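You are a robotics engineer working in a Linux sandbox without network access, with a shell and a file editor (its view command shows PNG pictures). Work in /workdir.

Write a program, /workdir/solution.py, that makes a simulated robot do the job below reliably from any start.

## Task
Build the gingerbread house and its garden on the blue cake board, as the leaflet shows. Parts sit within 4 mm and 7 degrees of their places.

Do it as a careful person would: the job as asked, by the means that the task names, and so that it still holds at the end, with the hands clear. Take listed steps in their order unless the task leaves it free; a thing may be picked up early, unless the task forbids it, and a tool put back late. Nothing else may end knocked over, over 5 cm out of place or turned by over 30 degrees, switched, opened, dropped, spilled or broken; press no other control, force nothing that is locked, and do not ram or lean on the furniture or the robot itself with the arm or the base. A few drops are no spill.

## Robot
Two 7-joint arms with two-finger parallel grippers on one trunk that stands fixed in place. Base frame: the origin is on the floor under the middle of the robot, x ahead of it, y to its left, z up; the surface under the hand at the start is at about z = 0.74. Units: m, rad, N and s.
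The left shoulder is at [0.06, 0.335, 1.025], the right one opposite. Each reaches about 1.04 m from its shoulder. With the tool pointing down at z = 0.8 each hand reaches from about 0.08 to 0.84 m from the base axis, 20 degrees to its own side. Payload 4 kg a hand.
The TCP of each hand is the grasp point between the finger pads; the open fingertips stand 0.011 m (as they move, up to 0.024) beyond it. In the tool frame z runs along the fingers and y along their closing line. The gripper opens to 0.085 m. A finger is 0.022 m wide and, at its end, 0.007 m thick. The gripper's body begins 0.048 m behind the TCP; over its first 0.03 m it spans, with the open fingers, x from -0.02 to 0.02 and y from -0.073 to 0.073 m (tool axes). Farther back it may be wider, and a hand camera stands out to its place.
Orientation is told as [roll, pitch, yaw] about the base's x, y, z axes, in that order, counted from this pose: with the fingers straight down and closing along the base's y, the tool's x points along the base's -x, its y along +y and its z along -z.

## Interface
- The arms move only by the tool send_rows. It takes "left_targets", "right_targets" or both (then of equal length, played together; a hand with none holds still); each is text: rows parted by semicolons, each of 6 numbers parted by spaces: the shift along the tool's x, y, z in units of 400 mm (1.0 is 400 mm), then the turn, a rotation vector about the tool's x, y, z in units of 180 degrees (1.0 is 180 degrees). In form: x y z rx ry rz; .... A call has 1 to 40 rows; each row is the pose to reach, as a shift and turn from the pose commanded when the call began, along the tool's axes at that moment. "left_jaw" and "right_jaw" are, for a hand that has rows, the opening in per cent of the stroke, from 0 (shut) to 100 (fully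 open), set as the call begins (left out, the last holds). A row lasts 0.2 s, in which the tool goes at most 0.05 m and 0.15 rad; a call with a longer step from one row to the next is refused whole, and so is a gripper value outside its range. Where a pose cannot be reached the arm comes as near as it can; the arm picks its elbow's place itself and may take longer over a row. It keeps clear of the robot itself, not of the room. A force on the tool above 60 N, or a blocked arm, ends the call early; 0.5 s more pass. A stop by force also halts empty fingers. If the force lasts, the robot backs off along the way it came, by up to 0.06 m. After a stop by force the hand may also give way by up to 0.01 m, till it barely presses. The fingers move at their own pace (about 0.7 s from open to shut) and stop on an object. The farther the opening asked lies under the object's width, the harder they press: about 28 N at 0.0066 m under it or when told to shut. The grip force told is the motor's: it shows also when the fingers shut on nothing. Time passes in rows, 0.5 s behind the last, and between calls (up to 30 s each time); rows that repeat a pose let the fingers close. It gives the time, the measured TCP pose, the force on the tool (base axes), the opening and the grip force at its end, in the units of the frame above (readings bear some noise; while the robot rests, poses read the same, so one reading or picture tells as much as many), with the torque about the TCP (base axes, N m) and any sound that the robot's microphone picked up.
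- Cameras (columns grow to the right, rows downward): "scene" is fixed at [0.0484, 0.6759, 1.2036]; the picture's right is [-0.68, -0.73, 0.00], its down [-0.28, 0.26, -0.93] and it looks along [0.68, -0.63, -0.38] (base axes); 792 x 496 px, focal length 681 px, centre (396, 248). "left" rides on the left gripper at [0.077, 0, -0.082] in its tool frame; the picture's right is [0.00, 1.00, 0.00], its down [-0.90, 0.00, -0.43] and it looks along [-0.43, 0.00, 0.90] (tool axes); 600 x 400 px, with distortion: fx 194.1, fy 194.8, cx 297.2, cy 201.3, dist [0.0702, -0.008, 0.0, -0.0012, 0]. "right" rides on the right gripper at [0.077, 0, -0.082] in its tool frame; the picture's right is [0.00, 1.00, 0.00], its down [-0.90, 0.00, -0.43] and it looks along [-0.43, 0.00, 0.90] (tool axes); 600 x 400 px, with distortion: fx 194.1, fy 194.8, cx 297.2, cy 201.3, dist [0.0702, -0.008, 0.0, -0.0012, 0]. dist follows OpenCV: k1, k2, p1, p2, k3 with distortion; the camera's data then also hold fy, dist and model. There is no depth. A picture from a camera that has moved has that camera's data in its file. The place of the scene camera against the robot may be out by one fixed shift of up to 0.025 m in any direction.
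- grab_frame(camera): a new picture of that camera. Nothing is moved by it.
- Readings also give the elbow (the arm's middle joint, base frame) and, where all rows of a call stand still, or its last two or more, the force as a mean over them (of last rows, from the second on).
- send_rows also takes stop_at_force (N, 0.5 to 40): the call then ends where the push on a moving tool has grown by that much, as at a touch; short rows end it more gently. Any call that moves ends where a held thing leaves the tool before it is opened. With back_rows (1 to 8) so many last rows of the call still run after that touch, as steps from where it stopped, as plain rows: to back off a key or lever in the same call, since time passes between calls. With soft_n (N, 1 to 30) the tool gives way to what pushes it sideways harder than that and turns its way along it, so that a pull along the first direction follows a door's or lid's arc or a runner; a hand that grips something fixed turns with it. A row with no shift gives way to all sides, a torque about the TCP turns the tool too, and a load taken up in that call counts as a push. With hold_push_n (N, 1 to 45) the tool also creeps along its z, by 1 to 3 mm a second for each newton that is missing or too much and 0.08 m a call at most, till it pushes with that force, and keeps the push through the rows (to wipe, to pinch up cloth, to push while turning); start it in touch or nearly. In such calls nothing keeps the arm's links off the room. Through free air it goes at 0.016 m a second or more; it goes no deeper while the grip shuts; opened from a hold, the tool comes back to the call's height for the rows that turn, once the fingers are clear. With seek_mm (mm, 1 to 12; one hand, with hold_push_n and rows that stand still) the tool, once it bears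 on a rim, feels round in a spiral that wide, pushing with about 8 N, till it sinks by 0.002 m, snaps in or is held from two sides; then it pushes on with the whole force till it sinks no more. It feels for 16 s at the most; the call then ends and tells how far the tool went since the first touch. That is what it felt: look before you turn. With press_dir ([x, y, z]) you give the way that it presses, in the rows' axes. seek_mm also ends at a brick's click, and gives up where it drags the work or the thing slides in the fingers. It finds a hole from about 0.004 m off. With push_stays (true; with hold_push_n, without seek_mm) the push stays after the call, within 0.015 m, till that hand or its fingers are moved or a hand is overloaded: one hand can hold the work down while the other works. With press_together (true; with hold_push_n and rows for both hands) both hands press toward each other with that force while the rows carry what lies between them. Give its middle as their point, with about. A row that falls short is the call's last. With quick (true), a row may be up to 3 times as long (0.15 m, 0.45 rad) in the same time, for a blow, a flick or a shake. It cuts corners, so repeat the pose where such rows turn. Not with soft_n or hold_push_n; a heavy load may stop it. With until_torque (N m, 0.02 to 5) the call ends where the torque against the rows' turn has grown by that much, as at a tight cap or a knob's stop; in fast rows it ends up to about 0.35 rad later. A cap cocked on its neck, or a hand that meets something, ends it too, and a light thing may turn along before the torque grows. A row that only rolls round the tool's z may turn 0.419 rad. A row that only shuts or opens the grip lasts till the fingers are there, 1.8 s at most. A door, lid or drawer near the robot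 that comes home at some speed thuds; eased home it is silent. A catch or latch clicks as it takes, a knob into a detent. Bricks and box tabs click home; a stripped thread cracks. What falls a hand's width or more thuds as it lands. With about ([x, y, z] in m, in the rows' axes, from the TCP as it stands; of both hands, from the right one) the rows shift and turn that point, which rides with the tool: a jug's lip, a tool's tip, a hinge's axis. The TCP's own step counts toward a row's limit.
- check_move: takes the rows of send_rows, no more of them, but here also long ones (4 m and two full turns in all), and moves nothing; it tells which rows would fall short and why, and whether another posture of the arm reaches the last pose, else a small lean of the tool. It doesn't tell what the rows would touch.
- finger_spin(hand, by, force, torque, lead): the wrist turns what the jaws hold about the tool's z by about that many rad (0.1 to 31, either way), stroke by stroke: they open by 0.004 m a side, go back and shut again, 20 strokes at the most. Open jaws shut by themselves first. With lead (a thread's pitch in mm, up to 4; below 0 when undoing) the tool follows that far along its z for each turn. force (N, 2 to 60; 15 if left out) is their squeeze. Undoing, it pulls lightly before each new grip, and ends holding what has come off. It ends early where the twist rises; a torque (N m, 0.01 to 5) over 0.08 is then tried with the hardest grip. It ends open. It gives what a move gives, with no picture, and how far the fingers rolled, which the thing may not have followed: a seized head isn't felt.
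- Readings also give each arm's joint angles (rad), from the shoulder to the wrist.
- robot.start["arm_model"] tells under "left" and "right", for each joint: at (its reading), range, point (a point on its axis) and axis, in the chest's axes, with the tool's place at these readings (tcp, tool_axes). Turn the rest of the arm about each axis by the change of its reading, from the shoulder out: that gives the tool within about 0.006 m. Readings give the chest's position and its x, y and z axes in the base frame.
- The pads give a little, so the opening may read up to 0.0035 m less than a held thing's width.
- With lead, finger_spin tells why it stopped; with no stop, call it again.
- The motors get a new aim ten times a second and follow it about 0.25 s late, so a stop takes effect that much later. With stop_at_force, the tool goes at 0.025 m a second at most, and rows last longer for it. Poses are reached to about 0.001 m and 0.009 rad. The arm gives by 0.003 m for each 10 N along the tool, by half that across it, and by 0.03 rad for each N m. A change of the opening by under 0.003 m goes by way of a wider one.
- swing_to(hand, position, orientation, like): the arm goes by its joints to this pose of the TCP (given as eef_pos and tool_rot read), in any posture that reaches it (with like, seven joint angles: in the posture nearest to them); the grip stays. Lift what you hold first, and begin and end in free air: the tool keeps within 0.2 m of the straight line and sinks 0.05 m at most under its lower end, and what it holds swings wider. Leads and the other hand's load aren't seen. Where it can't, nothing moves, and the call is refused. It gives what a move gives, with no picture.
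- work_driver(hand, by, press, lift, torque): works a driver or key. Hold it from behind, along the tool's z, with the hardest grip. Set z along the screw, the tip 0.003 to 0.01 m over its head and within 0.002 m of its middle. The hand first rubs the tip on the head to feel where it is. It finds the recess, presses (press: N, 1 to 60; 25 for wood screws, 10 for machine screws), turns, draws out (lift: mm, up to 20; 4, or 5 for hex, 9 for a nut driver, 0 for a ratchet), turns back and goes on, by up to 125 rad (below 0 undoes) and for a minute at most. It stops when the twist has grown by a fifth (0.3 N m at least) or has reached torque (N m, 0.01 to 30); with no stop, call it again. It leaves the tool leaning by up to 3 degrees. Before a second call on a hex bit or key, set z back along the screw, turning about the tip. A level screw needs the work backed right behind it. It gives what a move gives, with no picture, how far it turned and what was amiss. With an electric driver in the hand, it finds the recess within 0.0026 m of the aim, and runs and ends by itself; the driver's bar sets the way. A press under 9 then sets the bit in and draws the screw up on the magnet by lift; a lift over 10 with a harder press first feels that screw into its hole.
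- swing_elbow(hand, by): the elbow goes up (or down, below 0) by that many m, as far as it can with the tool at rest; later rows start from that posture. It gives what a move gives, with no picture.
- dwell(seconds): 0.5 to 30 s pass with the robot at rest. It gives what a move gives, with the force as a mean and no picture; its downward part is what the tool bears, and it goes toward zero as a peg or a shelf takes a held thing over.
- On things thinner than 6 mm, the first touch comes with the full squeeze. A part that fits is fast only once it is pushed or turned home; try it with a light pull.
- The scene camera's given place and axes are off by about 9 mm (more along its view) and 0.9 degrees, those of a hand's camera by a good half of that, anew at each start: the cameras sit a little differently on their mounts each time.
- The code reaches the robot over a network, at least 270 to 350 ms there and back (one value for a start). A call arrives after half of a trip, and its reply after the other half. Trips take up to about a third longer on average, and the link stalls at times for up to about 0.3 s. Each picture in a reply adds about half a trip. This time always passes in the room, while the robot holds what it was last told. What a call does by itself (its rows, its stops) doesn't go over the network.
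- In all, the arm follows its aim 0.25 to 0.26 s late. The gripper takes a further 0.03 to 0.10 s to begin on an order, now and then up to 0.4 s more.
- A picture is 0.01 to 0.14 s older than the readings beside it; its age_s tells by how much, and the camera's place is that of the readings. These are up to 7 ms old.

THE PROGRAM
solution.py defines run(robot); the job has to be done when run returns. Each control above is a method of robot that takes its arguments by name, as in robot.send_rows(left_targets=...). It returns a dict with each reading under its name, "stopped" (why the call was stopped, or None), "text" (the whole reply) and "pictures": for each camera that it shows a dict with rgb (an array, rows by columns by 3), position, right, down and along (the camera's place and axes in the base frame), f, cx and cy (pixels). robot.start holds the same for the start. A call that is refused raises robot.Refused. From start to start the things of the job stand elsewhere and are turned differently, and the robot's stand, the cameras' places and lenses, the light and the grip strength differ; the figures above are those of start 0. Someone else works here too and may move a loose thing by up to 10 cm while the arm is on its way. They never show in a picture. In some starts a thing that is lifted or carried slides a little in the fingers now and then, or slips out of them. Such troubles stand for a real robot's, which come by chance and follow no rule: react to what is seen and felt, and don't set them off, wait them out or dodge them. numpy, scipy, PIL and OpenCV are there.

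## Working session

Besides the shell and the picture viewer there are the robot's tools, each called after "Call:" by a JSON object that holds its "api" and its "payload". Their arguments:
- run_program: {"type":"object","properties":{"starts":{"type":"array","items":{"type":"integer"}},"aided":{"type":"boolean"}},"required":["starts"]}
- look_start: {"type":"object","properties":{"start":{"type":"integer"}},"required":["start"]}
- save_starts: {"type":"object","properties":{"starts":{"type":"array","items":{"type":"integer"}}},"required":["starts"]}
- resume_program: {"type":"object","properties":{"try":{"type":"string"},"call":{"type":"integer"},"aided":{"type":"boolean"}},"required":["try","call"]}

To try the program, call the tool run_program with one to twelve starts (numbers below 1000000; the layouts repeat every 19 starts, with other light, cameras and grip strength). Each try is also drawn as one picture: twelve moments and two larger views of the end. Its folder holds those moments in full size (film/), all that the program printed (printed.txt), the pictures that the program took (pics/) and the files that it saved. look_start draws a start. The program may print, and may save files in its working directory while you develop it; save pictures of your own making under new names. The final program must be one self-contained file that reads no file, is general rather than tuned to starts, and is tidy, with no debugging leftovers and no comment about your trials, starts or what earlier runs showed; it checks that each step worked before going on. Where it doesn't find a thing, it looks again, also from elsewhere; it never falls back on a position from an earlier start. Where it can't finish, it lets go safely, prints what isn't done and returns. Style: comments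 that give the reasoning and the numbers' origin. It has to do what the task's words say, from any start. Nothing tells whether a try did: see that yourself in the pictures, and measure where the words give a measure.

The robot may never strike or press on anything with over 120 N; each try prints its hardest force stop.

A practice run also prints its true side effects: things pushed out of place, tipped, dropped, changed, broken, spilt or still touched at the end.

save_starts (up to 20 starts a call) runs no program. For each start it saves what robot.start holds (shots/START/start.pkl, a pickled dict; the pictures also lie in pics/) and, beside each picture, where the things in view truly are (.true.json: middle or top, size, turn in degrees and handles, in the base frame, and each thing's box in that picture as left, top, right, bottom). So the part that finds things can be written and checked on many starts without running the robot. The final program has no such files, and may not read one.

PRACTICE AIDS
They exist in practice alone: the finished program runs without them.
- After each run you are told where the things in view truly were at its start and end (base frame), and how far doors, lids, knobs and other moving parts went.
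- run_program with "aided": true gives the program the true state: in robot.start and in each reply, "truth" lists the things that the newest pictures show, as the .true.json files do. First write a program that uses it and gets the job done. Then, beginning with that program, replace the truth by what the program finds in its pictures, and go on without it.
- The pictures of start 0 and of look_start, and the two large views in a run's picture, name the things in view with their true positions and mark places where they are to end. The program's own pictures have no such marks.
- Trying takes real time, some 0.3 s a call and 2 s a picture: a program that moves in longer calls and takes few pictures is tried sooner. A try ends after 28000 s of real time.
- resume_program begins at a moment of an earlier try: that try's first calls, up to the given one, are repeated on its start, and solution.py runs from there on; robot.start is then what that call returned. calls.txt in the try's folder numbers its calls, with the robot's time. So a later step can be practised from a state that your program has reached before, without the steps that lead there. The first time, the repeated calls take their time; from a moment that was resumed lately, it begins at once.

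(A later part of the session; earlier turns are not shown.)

```bash
cd /workdir; cat src/60_grasps.py src/70_scene.py
```

```text
# -------------------------------------------------------------------------------------- grasps

BACK = 45       # a hand comes to a grasp, and leaves it, from this far behind


def backed(tool, shares=1):
    return tool @ shift(-BACK * np.multiply.outer(shares, Z))


def opening(width):
    """How far the fingers open to take or leave a thing: 4.5 mm or more on each side, where they can."""
    return min(4 * np.ceil((width + 9) / 4), 85)


def pinch(shape, tips):
    """What shutting does with the fingertips' middle at these poses: the tool's poses, the widths and the costs."""
    patches = shape.patches(2.5, icing=False)
    corners = shape.solids[0].corners(np.inf) if shape in (FORKED, POINTED) else np.zeros((0, 3))
    normals = np.vstack([patches['normal'], 0 * corners])
    x, y, z = np.moveaxis(carried(inv(tips).astype(np.float32), np.vstack([patches['at'], corners]).astype(np.float32)), -1, 0)
    under = (abs(x) < 9.5) & (z > -36) & (z < -.5)      # the pads, 22 by 37.5 mm, less a margin
    around = (abs(x) < 12.5) & (z < 1.2)
    ends, wider, middles, radii, square = [], [], [], [], []
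    for side in (1, -1):
        end = np.where(under, side * y, -99).max(1)
        touch = under & (side * y > end[:, None] - .6)
        on_corner = touch[:, len(patches['at']):].sum(1) > 1        # the tip of a tree's tier lies flat on a pad
        touch = touch / np.maximum(touch.sum(1, keepdims=True), 1)
        middle = np.c_[dot(touch, x), dot(touch, z)]
        ends.append(end)
        wider.append(np.where(around, side * y, -99).max(1) - end)
        middles.append(middle)
        radii.append(np.sqrt(np.maximum(dot(touch, x * x + z * z) - dot(middle, middle), 0)))
        square.append(np.maximum(side * dot(unit(touch @ normals), tips[:, :3, 1]), .96 * on_corner))
    width, middle = np.sum(ends, 0), np.mean(middles, 0)
    radius, square, wider = np.min(radii, 0), np.min(square, 0), np.sum(wider, 0)
    centre = carried(inv(tips), np.average(patches['at'], 0, patches['area'])[None])[:, 0, ::2]
    # The two contacts must face each other, within 26 degrees of square, and nothing may reach the links or the body.
    holds = ((width > 5) & (width < 80.5) & (square > .9) & (wider < 3)
             & (norm(middles[0] - middles[1], axis=1) < np.sum(radii, 0) + 1.5)
             & ~((abs(x) < 24) & (z < -35) | (z < -70)).any(1))
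    cost = (5 / (radius + 2) + 20 * (1 - square) + wider / 2 + norm(middle - centre, axis=1) / 40 + width / 70
            + abs(middle[:, 0]) / 6 + 1.5 * ramp(middle[:, 1], -7, -2) + ramp(middle[:, 1], -16, -30))
    width = np.clip(width, 0, 85)
    tools = tips @ shift(np.c_[0 * width, (ends[0] - ends[1]) / 2, -fingertip(width)])
    return tools[holds], width[holds], cost[holds]


@lru_cache(None)
def grasps(shape):
    """All grasps of a shape: the tool's poses in its frame, the widths, and costs that are 0 for the surest.

    Each bit of the surface is tried under a pad, from all round and at several depths.
    """
    patches = shape.patches(6.5, icing=False)
    at, normal = patches['at'], patches['normal']
    faces, others = normal[:, 1] > .999, abs(normal[:, 1]) < .999
    lines = [(at[faces], normal[faces], [12 * Z]), (at[others], normal[others], [2.7 * Z, 7 * Z, 13 * Z])]
    if shape in (DOOR, WINDOW):     # a gable that lies flat has no parallel edges near enough; foot and slope serve
        foot = others & (at[:, 2] < 1)
        lines += [(at[foot], carried(spin(angle, Y), normal[foot]), [2.7 * Z]) for angle in (-22.5, 22.5)]
    if shape in (FORKED, POINTED):
        lines.append((np.outer((25, 46, 67), Z), X[None], [2.7 * Z, 7 * Z, 13 * Z]))
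    if shape is ROOF:               # the knob is short, so a leaning hand takes it with a corner of its pads
        lines.append((shape.solids[1].b, spin(np.arange(0, 180, 15), Y)[:, :3, 0],
                      [(x, 0, z) for x in (-5, 0, 5) for z in (3, 4.5, 6)]))
    tips = []
    for k, (places, normals, offsets) in enumerate(lines):
        # The tool's y lies along the normal; its turns about that begin square to a plate. Far places
        # leave little choice of lean, so on the faces the turns from above are twice as fine.
        closing = frame(normals, np.where(abs(normals[:, 1:2]) > .99, Z, Y), places) @ spin(90, X)
        turned = (closing[:, None] @ spin(np.arange(0, 360, 15 if k else 7.5), Y)).reshape(-1, 4, 4)
        turned = turned if k else turned[(np.arange(len(turned)) % 2 == 0) | (turned[:, 2, 2] < -.7)]
        tips += [turned @ shift(offset) for offset in offsets]
    tips = np.concatenate(tips)
    tools, widths, costs = map(np.concatenate, zip(*[pinch(shape, part) for part in np.array_split(tips, len(tips) // 200)]))
    # The two sides of a grasp find it twice.
    closing = tools[:, :3, 1] * np.sign(tools[:, :3, 1] @ (1, .7, .3))[:, None]
    kept = np.unique(np.c_[tools[:, :3, 3], 20 * tools[:, :3, 2], 20 * closing].round(), axis=0, return_index=True)[1]
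    return (np.concatenate([tools[kept], tools[kept] @ spin(180)]), np.tile(widths[kept], 2),
            np.tile(costs[kept] - costs.min(), 2))


def headroom(shape, at, things, table, margin):
    """How far the shape must rise from this pose to be so far from everything."""
    lifts = np.arange(2, 120, 2.)
    return lifts[np.argmax(np.r_[gap(shape, shift(np.outer(lifts, Z)) @ at, things, table)[:-1] >= margin, True])]


def tightness(least):
    """The cost of passing things at this distance."""
    return 4 * ramp(least, 5, 0) + ramp(least, 12, 4) if least > .1 else np.inf


class Site:
    """Where a part lies or is to go, and what each grasp of it costs an arm there.

    The poses are those that the part may have in the hand there. Each may ask for a wider opening.
    """

    def __init__(self, arm, shape, poses, things, table, holds, wider=0):
        self.poses, self.things, self.table, self.widths = poses, things, table, holds[1]
        self.wider = np.broadcast_to(wider, len(poses))
        self.lift = headroom(shape, poses[0], things, table, 12) + 15
        self.tools = poses[:, None] @ holds[0]
        self.strain = self.wider[:, None] / 10 + np.max(
            [arm.strain(at) for at in (self.tools, backed(self.tools), shift(self.lift * Z) @ self.tools)], 0)
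        # Most grasps that meet something do so with the palm; some 50 points of it sort these out at once.
        able = np.flatnonzero(np.isfinite(self.strain))
        for part in np.array_split(able, len(able) // 5000 + 1):
            rooms = gap(PALM, self.tools.reshape(-1, 4, 4)[part], things, table, len(PALM.skin) // 50)
            self.strain.flat[part[rooms < 0]] = np.inf
        self.least, self.best = self.strain.min(0), {}

    def cost(self, k):
        """The cost of grasp k, in the best of the poses; best[k] then tells which that is."""
        if k not in self.best:
            best = np.inf, 0
            for twin in np.argsort(self.strain[:, k])[:10]:
                if self.strain[twin, k] < best[0]:
                    best = min(best, (self.strain[twin, k] + tightness(self.room(twin, k)), twin))
            self.best[k] = best
        return self.best[k][0]

    def room(self, twin, k):
        tool, wide = self.tools[twin, k], gripper(opening(self.widths[k] + self.wider[twin]))
        shares = np.array([0, .3, .6, 1])
        least = np.inf
        for hand, tools, every in ((wide, tool[None], 5), (wide, backed(tool, shares), 1),
                                   (gripper(self.widths[k]), shift(np.outer(shares, self.lift * Z)) @ tool, 1)):
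            if least > 0:
                least = min(least, gap(hand, tools, self.things, self.table, every).min())
        return least


class Meeting:
    """What each grasp of a part costs while the other hand has it by a given grasp."""

    def __init__(self, shape, grip, width):
        self.grip, self.width = grip, width
        self.grips, self.widths, _ = grasps(shape)
        # Below 55 degrees the wrists meet; beyond 140 the hands would have to lie level.
        angle = np.degrees(np.arccos(np.clip(self.grips[:, :3, 2] @ grip[:3, 2], -1, 1)))
        apart = norm(self.grips[:, :3, 3] + 10 * self.grips[:, :3, 2] - grip[:3, 3] - 10 * grip[:3, 2], axis=1)
        self.least = np.where((angle > 55) & (angle < 145), 2 * ramp(angle, 90, 145) + ramp(apart, 50, 10), np.inf)

    def cost(self, k):
        return self.least[k] + tightness(self.room(self.grips[k], self.widths[k]) - 2)

    def room(self, grip, width):
        """The least distance between the hands, as the second comes and as the first leaves."""
        hands = (self.grip, self.width), (grip, width)
        least = np.inf
        for every, shares in ((5, [0]), (1, [0, .3, .6, 1])):
            for (moving, wide), (still, held) in (hands, hands[::-1]):
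                if least > 2:
                    least = min(least, gap(gripper(opening(wide)), backed(moving, shares), [(gripper(held), still)], every=every).min())
        return least


def cheapest(own, sites, patience=700):
    """The cost and number of the grasp that costs least at all the sites together; the cost is infinite if none serves."""
    bounds = own + sum(site.least for site in sites)
    order = np.argsort(bounds)[:np.isfinite(bounds).sum()]
    best = np.inf, 0
    # After the most promising ones a thinned choice will do, since neighbours are much alike.
    for k in np.r_[order[:300], order[300::len(order) // patience + 1]]:
        total, rest = own[k], bounds[k] - own[k]
        for site in sites:
            if total + rest < best[0]:
                total, rest = total + site.cost(k), rest - site.least[k]
            else:
                total = np.inf
        best = min(best, (total, k))
    return best

# --------------------------------------------------------------------------------------- scene

# Each hand's first look round, as the left one makes it: the TCP, the camera's bearing from it and the
# tool's lean away from the robot. All are above the leaflet's top and, together, show each spot twice.
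SURVEY = [((450, 170, 1010), 270, 0), ((620, 330, 1020), 270, 0), ((470, 450, 1010), 280, 0), ((640, 420, 1020), 20, 0),
          ((490, 380, 1010), 90, 0), ((620, 170, 1030), 90, 25), ((500, -20, 1020), 90, 10)]
TABLE_ZONE = (280, -750), (1020, 750)
KIT = [WALL, DOOR, WINDOW, ROOF, FORKED, POINTED, FENCE, GATE, LOLLIPOP, WALL, ROOF, FORKED, POINTED, FENCE, LOLLIPOP, CHIMNEY]


class Scene:
    """What stands on the table, and the ways to find it out."""

    def __init__(self, robot):
        self.arms = left, right = Arm(robot, 'left'), Arm(robot, 'right')
        left.other, right.other = right, left
        self.table, self.bodies, self.board, self.known = 740, [], None, False

    def things(self, *but):
        return [(body.shape, body.pose) for body in self.bodies if body.arm is None and body not in but]

    def parts(self):
        """The parts that no hand holds."""
        return [body for body in self.bodies if body.shape in PARTS and body.arm is None]

    def missing(self):
        shapes = [body.shape for body in self.bodies]
        return [shape for k, shape in enumerate(KIT) if KIT[:k].count(shape) >= shapes.count(shape)]

    def nearer_arm(self, point):
        """The arm that is to look at a point: one with a free hand, and of two the nearer."""
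        return min(self.arms, key=lambda arm: (arm.held is not None, norm(arm.shoulder - point)))

    def reach(self, arm, goal):
        """Takes the tool to a pose by a free way; returns False if there is none."""
        for _ in range(3):
            legs = arm.route(goal, self.things(), self.table)
            if legs is None or arm.travel(legs):
                return legs is not None
            self.unwind()
        return False

    def go(self, arm, goal):
        """Takes the tool to a pose; the other arm makes room if it must and holds nothing."""
        if not (self.reach(arm, goal) or self.park(arm.other) and self.reach(arm, goal)):
            raise Trouble(f'the {arm.name} arm has no free way')

    def home(self, arm):
        """A place on the arm's own side, high above everything."""
        return frame(-Z, X, (400, 600 * arm.side, 980))

    def park(self, arm):
        """Takes an empty hand home, after the other if that is in its way; returns whether it moved."""
        def homeward(arm):
            home = self.home(arm)
            legs = not arm.held and norm((arm.tool - home)[:3, 3]) > 20 and arm.route(home, self.things(), self.table)
            return legs and arm.travel(legs)

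        went = homeward(arm)
        return bool(homeward(arm.other) and homeward(arm) if went is None else went)

    def make_room(self, arm, busy):
        """Sends the other hand away if it is near the arm at these poses, or if the two would then be crossed."""
        other = arm.other
        if arm.side * (busy[0] - other.tool)[1, 3] < 0 or not len(self.clear(other, other.tool[None], self.table, busy)):
            self.park(other)

    def unwind(self):
        """Gets both arms back into the posture that all plans are made for."""
        for arm in self.arms:
            if arm.wound():
                with suppress(Trouble):
                    self.park(arm.other)
                    self.park(arm)
                arm.swing(self.home(arm))

    def survey(self):
        views = []
        for arm in self.arms:
            if not arm.held:
                self.park(arm.other)
                for place, bearing, lean in SURVEY:
                    tool = shift(np.multiply(place, (1, arm.side, 1))) @ spin(-lean, Y) @ spin(bearing * arm.side) @ frame(-Z, X)
                    if self.reach(arm, tool):
                        arm.jaws(85)
                        views.append(arm.picture())
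        return views

    def viewpoints(self, arm, target, near, far, floor, busy=None):
        """Tool poses that are free and have the target in the part of the picture that the fingers leave open.

        They keep clear of the other arm at the busy poses, if given. Those that are easy to get to come first.
        """
        count = 3000
        turns = frame(RANDOM.normal(0, .55, (count, 3)) * (1, 1, 0) - Z, RANDOM.normal(size=(count, 3)))
        rays = unit(RANDOM.uniform((-.8, -.55, 1), (.8, 0, 1), (count, 3))) * RANDOM.uniform(near, far, (count, 1))
        tools = shift(target - carried(turns @ arm.mount.pose, rays[:, None])[:, 0]) @ turns
        _, _, bend, roll = arm.posture(tools)
        effort = arm.strain(tools) / 2 + abs(roll - arm.joints[6]) / 3 + ramp(bend, .8, .5) + RANDOM.uniform(0, 2, count)
        effort[(tools[:, 2, 3] < floor + 25) | (bend < .45)] = np.inf
        return self.clear(arm, tools[np.argsort(effort)[:min(300, np.isfinite(effort).sum())]], floor, busy)

    def clear(self, arm, tools, floor, busy=None):
        """Those of the tool poses that have more than the margins."""
        for every in (11, 2):
            tools = tools[np.all(arm.room(tools, self.things(), floor, every, busy) > MARGINS + (2, 4, 15), axis=1)]
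        return tools

    def visit(self, arm, tools):
        """Takes a picture from the first of these poses that the arm gets to."""
        for tool in tools[:8]:
            if np.array_equal(tool, arm.tool) or self.reach(arm, tool):
                return arm.picture()
        raise Trouble(f'the {arm.name} hand finds no place to look from')

    def look_round(self, arm, target, near, views):
        """Looks at a point from as different a side and with as different a turn of the hand as can be.

        The hand stays higher than a gable, since it is not known where things are.
        """
        self.park(arm.other)
        tools = self.viewpoints(arm, target, near, 1.45 * near, self.table + 110)
        if len(tools) < 5:
            tools = np.concatenate([tools, self.viewpoints(arm, target, 1.4 * near, 2.5 * near, self.table + 110)])
        new = [np.min([norm(eye[:3, 3] - view.camera[:3, 3]) / near + norm(eye[:3, :3] - view.camera[:3, :3]) / 2
                       for view in views if view.arm is arm] or [0]) for eye in tools @ arm.mount.pose]
        return self.visit(arm, tools[np.argsort(np.negative(new), kind='stable')])

    def look_at(self, arm, body, busy=None, stay=False):
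        """Looks at a body from where a picture adds most to what is known of it; that may be where the hand is."""
        near = 90 + .6 * body.shape.radius
        tools = self.viewpoints(arm, body.middle(), near, near + 90, self.table + 20, busy)[:25]
        if len(tools) < 10:
            tools = np.concatenate([tools, self.viewpoints(arm, body.middle(), near + 60, near + 250, self.table + 20, busy)[:15]])
        if stay:
            tools = np.concatenate([self.clear(arm, arm.tool[None], self.table, busy), tools])
        blurs = [foreseen(arm.view(tool), body, self.bodies) for tool in tools]
        return self.visit(arm, tools[np.argsort(blurs * np.linspace(1, 1.3, len(tools)))])

    def inspect(self, arm, body, sharp, views=(), busy=None):
        """Looks at a part till its pose is known to so many mm, three times at most; returns the views."""
        views, known = list(views), (body.pose, body.doubt)
        for count in range(3):
            views.append(self.look_at(arm, body, busy, stay=not any(view.arm is arm for view in views)))
            hint, (body.pose, body.doubt) = body.pose if count else None, known
            seen = measure(body, views, self.bodies, hint)
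            if seen and blur_of(body.shape, body.doubt) < sharp * (1 + .4 * count):
                break
            if not seen:
                self.audit(views[-1:])
        if not seen:
            raise Trouble(f'the {body.shape.name} is not seen where it should be', body.middle())
        return views

    def audit(self, views):
        """Makes sure that no part has left its place; 150 square pixels are about a tenth of a fence seen from near."""
        for body in self.parts():
            colours, area = credit(body, views, self.bodies)
            if colours < -.55 and area > 150:
                raise Trouble(f'the {body.shape.name} is no longer where it was', body.middle())

    def over(self, base, at, point, rim=0):
        """Whether a point is over the board or a rack at this pose."""
        return np.all(abs(carried(inv(at), point[None])[0] - base.shape.middle)[:2] < np.ptp(base.shape.box, axis=0)[:2] / 2 + rim)

    def carry(self, base, before):
        """Takes along what stood on the board or a rack when that has moved."""
        for body in self.parts():
            if self.over(base, before, body.middle()):
                body.pose = base.pose @ inv(before) @ body.pose

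    def follow(self, base, views):
        """Fits the board or a rack anew, since a touch may shift it; returns False if it is not there."""
        before = base.pose
        base.loosen((3, 3, .4), (.001, .001, .02))
        shown, share = fit(views, [base], self.bodies)[0]
        if share < .45 or shown < 30:
            base.pose = before
        self.carry(base, before)
        return share >= .45 or shown < 30

    def calibrate(self, views):
        """Fits the board and both cameras' mounts together; the board may lie either way round."""
        mounts = [arm.mount for arm in self.arms]
        results = []
        for at in self.board.pose @ spin([0, 180]):
            for shape, reaches in ((BARE_BOARD, (24, 16, 12, 8, 5, 3)), (BOARD, (4, 3, 2, 2))):
                board = Body(shape, at, spreads((20, 20, 3), (.003, .003, .1)))
                for mount in mounts:
                    mount.pose, mount.doubt = MOUNT if shape is BARE_BOARD else mount.pose, spreads((6, 6, 9), .012)
                _, share = fit(views, [board], [], reaches, mounts)[0]
                at = board.pose
            results.append((share, at, [mount.pose for mount in mounts]))
        share, self.board.pose, poses = max(results, key=lambda result: result[0])
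        for mount, at in zip(mounts, poses):
            mount.pose = at
        for view in views:
            view.wobble.pose = np.eye(4)
        return share > .65

    def explore(self):
        """Finds the board, the cameras' true places, the leaflet, the racks and all parts."""
        self.bodies = []
        views = self.survey()
        self.board = search_base(BARE_BOARD, views, [], self.table)
        if not self.board:
            raise Trouble('the cake board is not to be seen')
        self.board.shape, centre = BOARD, self.board.pose[:3, 3]
        # Till it is found, the leaflet is taken to stand right behind the board.
        self.bodies = [leaflet(shift((carried(self.board.pose, BOARD.keys)[:, 0].max(), centre[1], self.table)), 400)]
        close = []
        for arm in self.arms[::-1]:
            for _ in range(4):
                close.append(self.look_round(arm, centre, 190, close))
        if not self.calibrate(close + nearest_views(views, centre, 4)):
            raise Trouble('the cake board does not look as it should')
        self.table = self.board.pose[2, 3] - 12.5
        views += close
        card = find_leaflet(nearest_views(views, centre + (220, 0, 100), 12), self.table)
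        for arm in self.arms * 3:
            if not card:
                views.append(self.look_round(arm, centre + (220, 0, 100), 300, views))
                card = find_leaflet(nearest_views(views, centre + (220, 0, 100), 20), self.table)
        self.bodies = [self.board, card or self.bodies[0]]
        for rack, packed in PACKED.items():
            found = search_base(rack, views, self.bodies, self.table)
            if found:
                self.bodies += [found] + [Body(shape, found.pose @ at) for shape, at in packed]
        self.update(views)
        self.known = True

    def recount(self, point):
        """Brings all poses up to date and finds what is missing, looking ever farther from the point."""
        spots = [point] + [body.middle() for body in self.bodies if body.shape in BASES]
        views = []
        for spot in [point, None, *spots]:
            if spot is None:
                views += self.survey()
            else:
                arm = self.nearer_arm(spot + RANDOM.normal(0, 100, 3) * bool(views))
                for _ in range(3):
                    views.append(self.look_round(arm, spot * (1, 1, 0) + (self.table + 20) * Z, 210, views))
            views = views[-24:]
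            self.update(views, point if spot is None else spot)
            if not self.missing():
                return
        raise Trouble(f'the {self.missing()[0].name} is not to be seen', point)

    def update(self, views, point=None):
        """Fits all that the pictures show, and searches them for the parts that they do not bear out."""
        for base in [body for body in self.bodies if body.shape in BASES]:
            near = nearest_views(views, base.middle(), 5)
            if len(near) > 1 and not self.follow(base, near):
                before, found = base.pose, search_base(base.shape, views, [], self.table)
                if found and norm((found.pose - before)[:3, 3]) < 150:
                    base.pose = found.pose
                    self.carry(base, before)
        unsure = []
        for body in self.parts():
            near = nearest_views(views, body.middle(), 4)
            if credit(body, near, self.bodies)[1] > 150:
                body.loosen(*((2, .03) if body.seat is None else (1.2, .02)))
                if not measure(body, near, self.bodies):
                    unsure += [body] if credit(body, near, self.bodies)[0] > 0 else []
                    self.bodies.remove(body)
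        # Near the point a part may lie on top of others; elsewhere it lies on the table or a rack.
        for low, high, height in ([] if point is None else [(point[:2] - 200, point[:2] + 200, 110)]) + [(*TABLE_ZONE, 50)]:
            for shape in self.missing():
                body = search(shape, views, self.bodies, (*low, self.table + 4), (*high, self.table + height), self.table)
                self.bodies += [body] if body else []
        for body in unsure:     # too unclear to fit, but its colours are there, and it is nowhere else
            self.bodies += [body] if body.shape in self.missing() else []
```

```bash
cd /workdir; cat src/80_job.py
```

```text
# ----------------------------------------------------------------------------------------- job

# The leaflet's steps, with each part's place on the board; within a step the order is free. The places
# follow from the beads and the parts' sizes: a roof panel lies on the gables' slopes, against their hooks.
STEPS = [[(WALL, shift((36 * side, 25, 0)) @ spin(90)) for side in (-1, 1)],
         [(DOOR, shift((0, -17, 0))), (WINDOW, shift((0, 67, 0)))],
         [(ROOF, shift((30.3 * side, 25, 72.7)) @ spin(45 * side, Y) @ spin(90, X)) for side in (-1, 1)],
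         [(CHIMNEY, shift((0, 25, 92.9)))],
         [(FORKED, shift((108 * side, 30, 0))) for side in (-1, 1)],
         [(POINTED, shift((108 * side, 30, 0)) @ spin(90)) for side in (-1, 1)],
         [(LOLLIPOP, shift((80 * side, -35, 0))) for side in (-1, 1)],
         [(GATE, shift((0, -80, 0)))] + [(FENCE, shift((90 * side, -80, 0))) for side in (-1, 1)]]
HANDOVER = 3    # the cost of a handover, in the units of the grasps' costs
AIMLESS = 30    # and that of taking a part with no plan for the rest


class Job(Scene):
    """Takes the parts to their places."""

    def __init__(self, robot):
        super().__init__(robot)
        self.fewest, self.failures = np.inf, 0      # the fewest open places so far, and the troubles since
        self.attempts, self.drawn = 0, False        # to put a part down since it was gripped; whether the board was seen to

    def misfit(self, body, place):
        """How far a part is from a place on the board; 1 is the task's limit of 4 mm or 7 degrees.

        A lollipop either stands upright in its ring or leans on it by a little over 7 degrees. Its
        ball, which is then 6 mm aside, tells which far better than its thin stick does.
        """
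        errors = inv(self.board.pose @ place @ body.shape.alike) @ body.place()
        points = np.array([NONE, body.shape.middle])
        if body.shape is LOLLIPOP:
            foot, ball = norm(carried(errors[0], LOLLIPOP.keys) - LOLLIPOP.keys, axis=1)
            return max(foot / 10, ball / 3.5)
        angles = np.degrees(norm(twist(errors)[:, 3:], axis=1))
        return np.maximum(norm(carried(errors, points) - points, axis=-1).max(1) / 4, angles / 7).min()

    def open_places(self):
        """For each step its places that have no part yet, the farthest first. A part once accepted has all the limit."""
        for body in self.parts():
            body.seat = next((place for step in STEPS for shape, place in step if shape is body.shape
                              and self.misfit(body, place) < (1.1 if body.seat is place else .9)), None)
        return [sorted([(shape, place) for shape, place in step if not any(body.seat is place for body in self.parts())],
                       key=lambda pair: -(self.board.pose @ pair[1])[0, 3]) for step in STEPS]

    def recount(self, point):
        """Also looks closely at each part that is near its place but seems not to sit; far pictures may mislead."""
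        super().recount(point)
        for (shape, place), body in itertools.product(sum(self.open_places(), []), self.parts()):
            if body.shape is shape and body.seat is None and self.misfit(body, place) < 2.5:
                body.loosen(2.5, .05)
                self.inspect(self.nearer_arm(body.middle()), body, .7)
                body.seat = place if self.misfit(body, place) < 1 else None

    def holder(self):
        return next((arm for arm in self.arms if arm.held), None)

    # Planning.

    def sites(self, shape, poses, but, wider=0):
        return {arm: Site(arm, shape, poses, self.things(but), self.table, grasps(shape)[:2], wider) for arm in self.arms}

    def sources(self, body):
        """Where each arm can take a part. A standing plate may be leaned a little by the fingers, for more reach."""
        standing = body.shape not in (ROOF, CHIMNEY, LOLLIPOP) and body.pose[2, 2] > .99 and body.seat is None
        leans = np.array([0, -3, 3, -6, 6] if standing else [0])
        return self.sites(body.shape, body.pose @ spin(leans, X), body, 2 * body.shape.box[1, 2] * np.radians(abs(leans)))

    def choose(self, shape, sources, targets):
        """The cost, number and arm of the best grasp: one that serves at the place too, else one that allows a handover."""
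        grips, widths, own = grasps(shape)

        def varied(size):
            return own + size * (1 + unit(grips[:, :3, 2] + grips[:, :3, 3] / 60) @ unit(RANDOM.normal(size=3)))

        costs = varied(min(self.failures, 3) / 2)       # what has failed is tried otherwise
        plans = [(*cheapest(costs, [source, targets[arm]]), arm) for arm, source in sources.items()]
        for size, (arm, source) in itertools.product((0, 1.5, 3, 3, 5), sources.items()):
            if min(plan[0] for plan in plans) > HANDOVER + 2 + size and np.isfinite(source.least).any():
                cost, last = cheapest(varied(size), [targets[arm.other]])
                if cost < np.inf:
                    cost, first = cheapest(costs, [source, Meeting(shape, grips[last], widths[last])], 400)
                    plans.append((cost + HANDOVER + own[last] + targets[arm.other].cost(last), first, arm))
        if min(plan[0] for plan in plans) == np.inf:
            plans = [(*cheapest(costs + AIMLESS, [source]), arm) for arm, source in sources.items()]
        return min(plans, key=lambda plan: plan[0])

    def landing(self, arm, goals):
        """What it costs to put the held part at one of the poses as it now lies in the hand, which is best, and its lift."""
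        site = Site(arm, arm.held.shape, goals, self.things(), self.table, (inv(arm.held.pose)[None], [arm.width]))
        return site.cost(0), site.best[0][1], site.lift

    def spots(self, count):
        """Random points on the table; it surely lies between the corners of the board and the racks."""
        corners = np.vstack([carried(body.pose, body.shape.keys) for body in self.bodies if body.shape in BASES])
        a, b = RANDOM.choice(corners, (2, count))
        return (a + (b - a) * RANDOM.uniform(.1, .9, (count, 1))) * (1, 1, 0) + self.table * Z

    def stations(self, giver, grip, width):
        """Yields poses of the giver's tool at which the other hand can take over: low, and not above the board."""
        count, body, taker = 20000, giver.held, giver.other
        second = body.pose @ grip
        places = self.spots(count) + np.outer(RANDOM.uniform(70, 260, count), Z)
        turns = frame(RANDOM.normal(0, .35, (count, 3)) - Z, RANDOM.normal(size=(count, 3)), places)
        tools = turns @ inv(frame(Z + second[:3, 2], second[:3, 2], carried(body.pose, body.shape.middle[None])[0]))
        cost = sum(np.maximum(arm.strain(at), arm.strain(backed(at, 1.5))) for arm, at in ((giver, tools), (taker, tools @ second)))
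        cost += (places[:, 2] - self.table) / 150 + ramp(norm((places - self.board.pose[:3, 3])[:, :2], axis=1), 200, 100)
        for tool in tools[np.argsort(cost)[:min(600, np.isfinite(cost).sum())]]:
            seconds = backed(tool @ second, [0, 1])
            rooms = giver.room(backed(tool, [0, 1]), self.things(), self.table, 2, seconds).min(0)
            if min(rooms[0], gap(gripper(opening(width)), seconds, self.things(), self.table, 2).min()) > 14 and rooms[2] > 40:
                yield tool

    # Handling.

    def expect_slide(self, arm):
        """The pads keep a part from moving across them, but it may have slid or turned between them."""
        pads = inv(arm.held.pose) @ shift((0, 0, fingertip(arm.width) - 8))
        arm.held.doubt = seen_from(pads, spreads((4, 1, 4), (.06, .12, .06)))

    def take(self, arm, body, grip, width, wider=0, lean=np.eye(4)):
        """Shuts the hand on a part, looking on the way whether it is still there."""
        before, views = body.place(), []
        arm.jaws(opening(width + wider))
        for share in (2.5, 1):
            tool = arm.within(backed(before @ lean @ grip, share))
            if share == 1 or arm.strain(tool) < np.inf and arm.room(tool[None], self.things(), self.table)[0, 0] > 12:
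                self.go(arm, tool)
                views = [arm.picture()]
                self.audit(views)
        body.doubt = body.doubt + seen_from(shift(body.shape.middle), spreads(1, .01))
        seen = measure(body, views, self.bodies) or credit(body, views, self.bodies)[0] > .2
        if not seen or body.shape.apart(body.place(), before) > 4:
            raise Trouble(f'the {body.shape.name} is not where the hand was to take it', body.middle())
        tool = body.place() @ lean @ grip
        arm.settle(backed(tool))
        try:
            if not arm.line(tool, 5, stop_at_force=7):
                arm.settle(tool)
            elif norm((arm.tool - tool)[:3, 3]) < 2.5:      # a fingertip is on the table
                arm.line(shift(1.5 * Z) @ arm.tool)
            else:
                raise Trouble(f'the hand met something on its way to the {body.shape.name}', body.middle())
            arm.jaws(0)
            if not -4 < arm.width - width < 2.5:
                raise Trouble(f'the fingers shut to {arm.width:.1f} mm on the {body.shape.name}, not {width:.1f}', body.middle())
        except Trouble:
            arm.jaws(opening(width + wider))
            arm.line(backed(tool), 8)
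            raise
        off = (inv(arm.tool) @ tool)[:3, 3] * (1, 0, 1)     # the fingers centre the part between them
        arm.held, body.arm, body.pose, body.seat = body, arm, shift(off) @ inv(grip), None
        self.expect_slide(arm)
        self.attempts = 0

    def let_go(self, arm, at_first=0):
        """Opens the hand, at first by only so many mm, and draws it back."""
        body, arm.held, width = arm.held, None, arm.width
        if body.arm is arm:
            body.arm, body.pose = None, body.place()
        arm.jaws(width + at_first)
        arm.jaws(opening(width + 1))
        if arm.line(backed(arm.tool), 6):
            raise Trouble(f'the {arm.name} hand met something as it left the {body.shape.name}', body.middle())

    def pick(self, bodies, goals):
        """Takes up the one of these like parts that is easiest to bring to one of the goals."""
        shape, plans = bodies[0].shape, []
        grips, widths, _ = grasps(shape)
        for body in bodies:
            if blur_of(shape, body.doubt) > 1.2:
                body.loosen(3, .06)
                self.inspect(self.nearer_arm(body.middle()), body, .8)
            sources = self.sources(body)
            cost, k, arm = self.choose(shape, sources, self.sites(shape, goals, body))
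            plans.append((cost, k, arm, body, sources[arm]))
            if cost < 2:
                break
        cost, k, arm, body, site = min(plans, key=lambda plan: plan[0])
        if cost == np.inf:
            raise Trouble(f'no hand can take the {shape.name} where it lies', body.middle())
        twin = site.best[k][1]
        self.make_room(arm, np.array([site.tools[twin, k], shift(site.lift * Z) @ site.tools[twin, k]]))
        self.take(arm, body, grips[k], widths[k], site.wider[twin], inv(body.pose) @ site.poses[twin])
        if arm.line(shift(site.lift * Z) @ arm.tool, 6):
            raise Trouble(f'the {shape.name} does not come free')

    def hand_over(self, giver, grip, width):
        body, taker = giver.held, giver.other
        self.park(taker)
        if not any(self.reach(giver, tool) for tool in itertools.islice(self.stations(giver, grip, width), 5)):
            raise Trouble(f'there is no room to hand the {body.shape.name} over')
        self.expect_slide(giver)
        self.inspect(taker, body, .7, [giver.picture()])
        tool = body.place() @ grip
        if Meeting(body.shape, inv(body.pose), giver.width).room(grip, width) > 1 and taker.strain(backed(tool, [0, 1])).max() < np.inf:
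            self.take(taker, body, grip, width)
            self.let_go(giver)

    def put(self, arm, place, exact):
        """Holds the part over its place, measures it against the board, lowers it by touch and lets go if it sits."""
        body, eye = arm.held, arm.other

        def stops(goals):
            cost, twin, lift = self.landing(arm, goals)
            if cost == np.inf:
                raise Trouble(f'the {body.shape.name} cannot be set down as it lies in the hand')
            tool = goals[twin] @ inv(body.pose)
            return np.array([shift(lift * Z) @ tool, tool, backed(tool)])

        busy = stops(self.board.pose @ place @ body.shape.alike)
        self.make_room(arm, busy)
        self.go(arm, busy[0])
        self.expect_slide(arm)
        if exact or self.failures < 4:
            views = self.inspect(eye, body, .65, [arm.picture()], busy)
            self.audit(views)
            if not self.follow(self.board, views):
                raise Trouble('the cake board is not where it was', self.board.middle())
            # Fitted together, part and board share what is left of the cameras' errors.
            self.expect_slide(arm)
            self.board.loosen((3, 3, .4), (.001, .001, .02))
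            fit(views, [self.board, body], self.bodies, (2, 2, 2))
        goals = self.board.pose @ place @ body.shape.alike
        turns = norm(twist(inv(goals) @ body.place())[:, 3:], axis=1)
        if turns.min() > .3:
            raise Trouble(f'the {body.shape.name} has turned so far in the fingers that the hand must come anew')
        busy = above, tool, _ = stops(goals[turns < turns.min() + .15])
        if np.any(eye.room(eye.tool[None], [], self.table, 1, busy) < MARGINS / 2):
            self.park(eye)
        arm.settle(above)
        self.lower(arm, tool, 1.5 if exact else 40)
        try:
            if exact:
                self.confirm(arm, place, busy)
        except Trouble:
            arm.line(above, 4)
            raise
        if exact and body.shape is LOLLIPOP:
            # A push of 3 mm at the ball tips it. So the stick is first freed of the board, and the
            # fingers open just enough to let it drop between them.
            arm.line(shift(1.5 * Z) @ arm.aim)
            self.let_go(arm, 3.3)
        else:
            self.let_go(arm)
        body.loosen(1.2, .03)
        views = [eye.picture(), arm.picture()]
        self.follow(self.board, views)
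        self.audit(views)
        if not measure(body, views, self.bodies) or blur_of(body.shape, body.doubt) > 1.5 or exact and self.misfit(body, place) > .6:
            self.park(eye)
            body.loosen(1.5, .04)
            self.inspect(arm, body, .7, views)
        if exact and self.misfit(body, place) > .9:
            raise Trouble(f'the {body.shape.name} does not sit', body.middle())

    def confirm(self, arm, place, busy):
        """Makes sure that the part in the hand has gone home, and has not just turned in the fingers."""
        body, eye = arm.held, arm.other
        self.expect_slide(arm)
        known, views = (body.pose, body.doubt), [eye.picture(), arm.picture()]
        self.follow(self.board, views)
        if not measure(body, views, self.bodies) or blur_of(body.shape, body.doubt) > 2:
            body.pose, body.doubt = known
            self.inspect(eye, body, 1.4, views, busy)
        if self.misfit(body, place) > .75 or blur_of(body.shape, body.doubt) > 2.5 + self.failures:
            raise Trouble(f'the {body.shape.name} did not go home')

    def lower(self, arm, tool, beyond):
        """Lowers the held part to where the tool is at this pose, or so many mm beyond, till it touches.

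        The last 3 mm go so slowly that the arm's lag adds only 4 N.
        """
        entry = headroom(arm.held.shape, tool @ arm.held.pose, self.things(), self.table, 2.5)
        for height, step, force in ((entry, 4, 7), (3, 2.5, 7), (-beyond, 1, 4)):
            if height <= entry and arm.line(shift(height * Z) @ tool, step, stop_at_force=force):
                return

    def bring(self, bodies, place, exact=True):
        """The next move in bringing one of these like parts to a place: picking up, handing over or putting down."""
        shape, arm = bodies[0].shape, self.holder()
        goals = self.board.pose @ place @ shape.alike
        if not arm:
            return self.pick(bodies, goals)
        direct = self.landing(arm, goals)[0] + 2 * self.attempts
        if direct > 2 * HANDOVER + 1:
            meeting = Meeting(shape, inv(arm.held.pose), arm.width)
            cost, k, _ = self.choose(shape, {arm.other: meeting}, self.sites(shape, goals, arm.held))
            if cost + HANDOVER < min(direct, AIMLESS):
                return self.hand_over(arm, meeting.grips[k], meeting.widths[k])
        self.attempts += 1
        if direct > AIMLESS / 2 and exact:      # it is put down, to be taken up in another way
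            place, exact = self.aside(arm.held), False
        self.put(arm, place, exact)

    def aside(self, body):
        """A free place beside the board where a part can rest, if it is held then as it lies in the hand."""
        shape, count = body.shape, 400
        tilts = {ROOF: [90], LOLLIPOP: [79]}.get(shape, [0, 0, 90])
        poses = spin(RANDOM.uniform(0, 360, count)) @ spin(RANDOM.choice(tilts, count), X)
        poses = shift(self.spots(count) - np.outer(carried(poses, shape.skin)[..., 2].min(1), Z)) @ poses
        poses = poses[gap(shape, poses, self.things(body), every=3) >= 15]
        poses = poses[np.argsort([gap(gripper(40), frame(-Z, X, at[:3, 3] + 30 * Z)[None], self.things(body), every=9)[0] < 15
                                  for at in poses], kind='stable')][:25]
        if not len(poses):
            raise Trouble(f'there is no room to put the {shape.name} aside')
        costs = [self.landing(body.arm, at @ shape.alike)[0] if body.arm else 0 for at in poses] - 2 * poses[:, 2, 2]
        return inv(self.board.pose) @ poses[np.argmin(costs)]

    def blocker(self, shape, at, but):
        """The part that must go first so that a shape can sink to this pose or rise from it; None if there is none."""
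        column = shift(np.outer(np.arange(2, 100, 4), Z)) @ at
        for body in sorted(self.parts(), key=lambda body: -body.middle()[2]):
            loose = body.seat is None
            there = body.pose if loose else self.board.pose @ body.seat
            if body not in but and gap(shape, column, [(body.shape, there)]).min() < (0 if loose else -2.5):
                return self.blocker(body.shape, there, [*but, body]) or body
        return None

    def draw_board(self):
        """Draws the empty board nearer if it is so far that a hand would have to lean into the house.

        That begins with places 770 mm ahead. The board goes by 40 mm at most, to stay within 5 cm of where it stood.
        """
        board = self.board
        gaps = gap(BOARD, shift(np.outer(np.arange(0, -41, -5), X)) @ board.pose, self.things(board))
        way = 5 * np.cumprod(gaps[1:] > min(gaps[0] - 1, 5)).sum()
        if way > 10 and max((board.pose @ place)[0, 3] for step in STEPS for _, place in step) > 770:
            # The fingers pinch a wall's two rows of beads, 18.6 mm across, with their lowest corner 1 mm above the board.
            grips = [place @ shift((1 + 11 * abs(np.sin(np.radians(lean)))) * Z) @ spin(lean, Y) @ frame(-Z, x, fingertip(20) * Z)
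                     for _, place in STEPS[0] for lean in (0, -10, 10, -20, 20) for x in (X, -X)]
            arm, grip = min(itertools.product(self.arms, grips),
                            key=lambda pair: pair[0].strain(backed(board.pose @ pair[1], [0, 1])).max())
            self.park(arm.other)
            self.take(arm, board, grip, 18.6)
            try:
                self.drawn = True
                arm.line(shift(-way * X) @ arm.aim, 4, stop_at_force=20)
            finally:
                self.let_go(arm)
            self.recount(board.middle())

    def advance(self):
        """Makes the next move; returns False when all parts sit."""
        places = sum(self.open_places(), [])
        if len(places) < self.fewest:
            self.fewest, self.failures = len(places), 0
        if not places:
            return False
        self.unwind()
        if not self.drawn and self.failures < 3:
            self.draw_board()
        self.drawn = True
        (shape, place), arm = places[0], self.holder()
        strays = [body for body in self.parts() if body.seat is None and self.over(self.board, self.board.pose, body.middle(), 10)]
        likes = [arm.held] if arm else [body for body in strays if body.shape is shape][:1]
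        likes = likes or [body for body in self.parts() if body.shape is shape and body.seat is None]
        if not likes:
            raise Trouble(f'no {shape.name} is in sight', self.board.middle())
        obstacle = self.blocker(shape, self.board.pose @ place, likes)
        if not arm:
            obstacle = (self.blocker(shape, likes[0].pose, likes[:1]) or obstacle
                        or next((body for body in strays if body.shape is not shape), None))
        if arm and (obstacle or arm.held.shape is not shape):
            self.bring(likes, self.aside(arm.held), exact=False)
        elif obstacle:
            self.bring([obstacle], self.aside(obstacle), exact=False)
        else:
            self.bring(likes, place)
        return True

    def recover(self, trouble):
        """Finds out how things stand after a trouble."""
        for arm in self.arms:
            if arm.held:
                body, arm.held = arm.held, None
                arm.jaws(0)     # so that the fingers have had time to shut, if they are empty
                if arm.width > 3:
                    arm.held = body
                else:
                    self.bodies.remove(body)
        self.unwind()
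        if trouble.point is not None or self.missing():
            self.recount(self.board.middle() if trouble.point is None else trouble.point)

    def build(self):
        """Goes on till a last look shows all parts seated, or till too much has failed in a row."""
        trouble, checked = None, False
        while self.failures < 14:
            try:
                if not self.known:
                    self.explore()
                elif trouble:
                    self.recover(trouble)
                trouble = None
                if self.advance():
                    checked = False
                    self.failures += .2     # so that moves which lead nowhere come to an end too
                elif checked:
                    return
                else:
                    self.recount(self.board.middle())
                    checked = True
            except Exception as error:      # a sum that fails must not leave a part in the hand either
                print(f'Trouble: {error}.')
                trouble = error if isinstance(error, Trouble) else Trouble(str(error))
                self.failures += 1

    def finish(self):
        """Puts down what is still held, takes both hands away and tells what is not done."""
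        for arm in self.arms:
            for _ in range(3):
                with suppress(Trouble):
                    if arm.held:
                        self.put(arm, self.aside(arm.held), exact=False)
            with suppress(Trouble):
                if arm.held:    # with no way to a free place, it is set on whatever is below
                    arm.line(shift((self.table - arm.tool[2, 3]) * Z) @ arm.tool, 3, stop_at_force=4)
                    self.let_go(arm)
        for arm in self.arms * 2:
            with suppress(Trouble):
                self.park(arm)
        names = [shape.name for step in (self.open_places() if self.known else STEPS) for shape, _ in step]
        print('Not in place: ' + ', '.join(names) + '.' if names else 'All parts sit in their places.')


def run(robot):
    job = Job(robot)
    job.build()
    job.finish()
```

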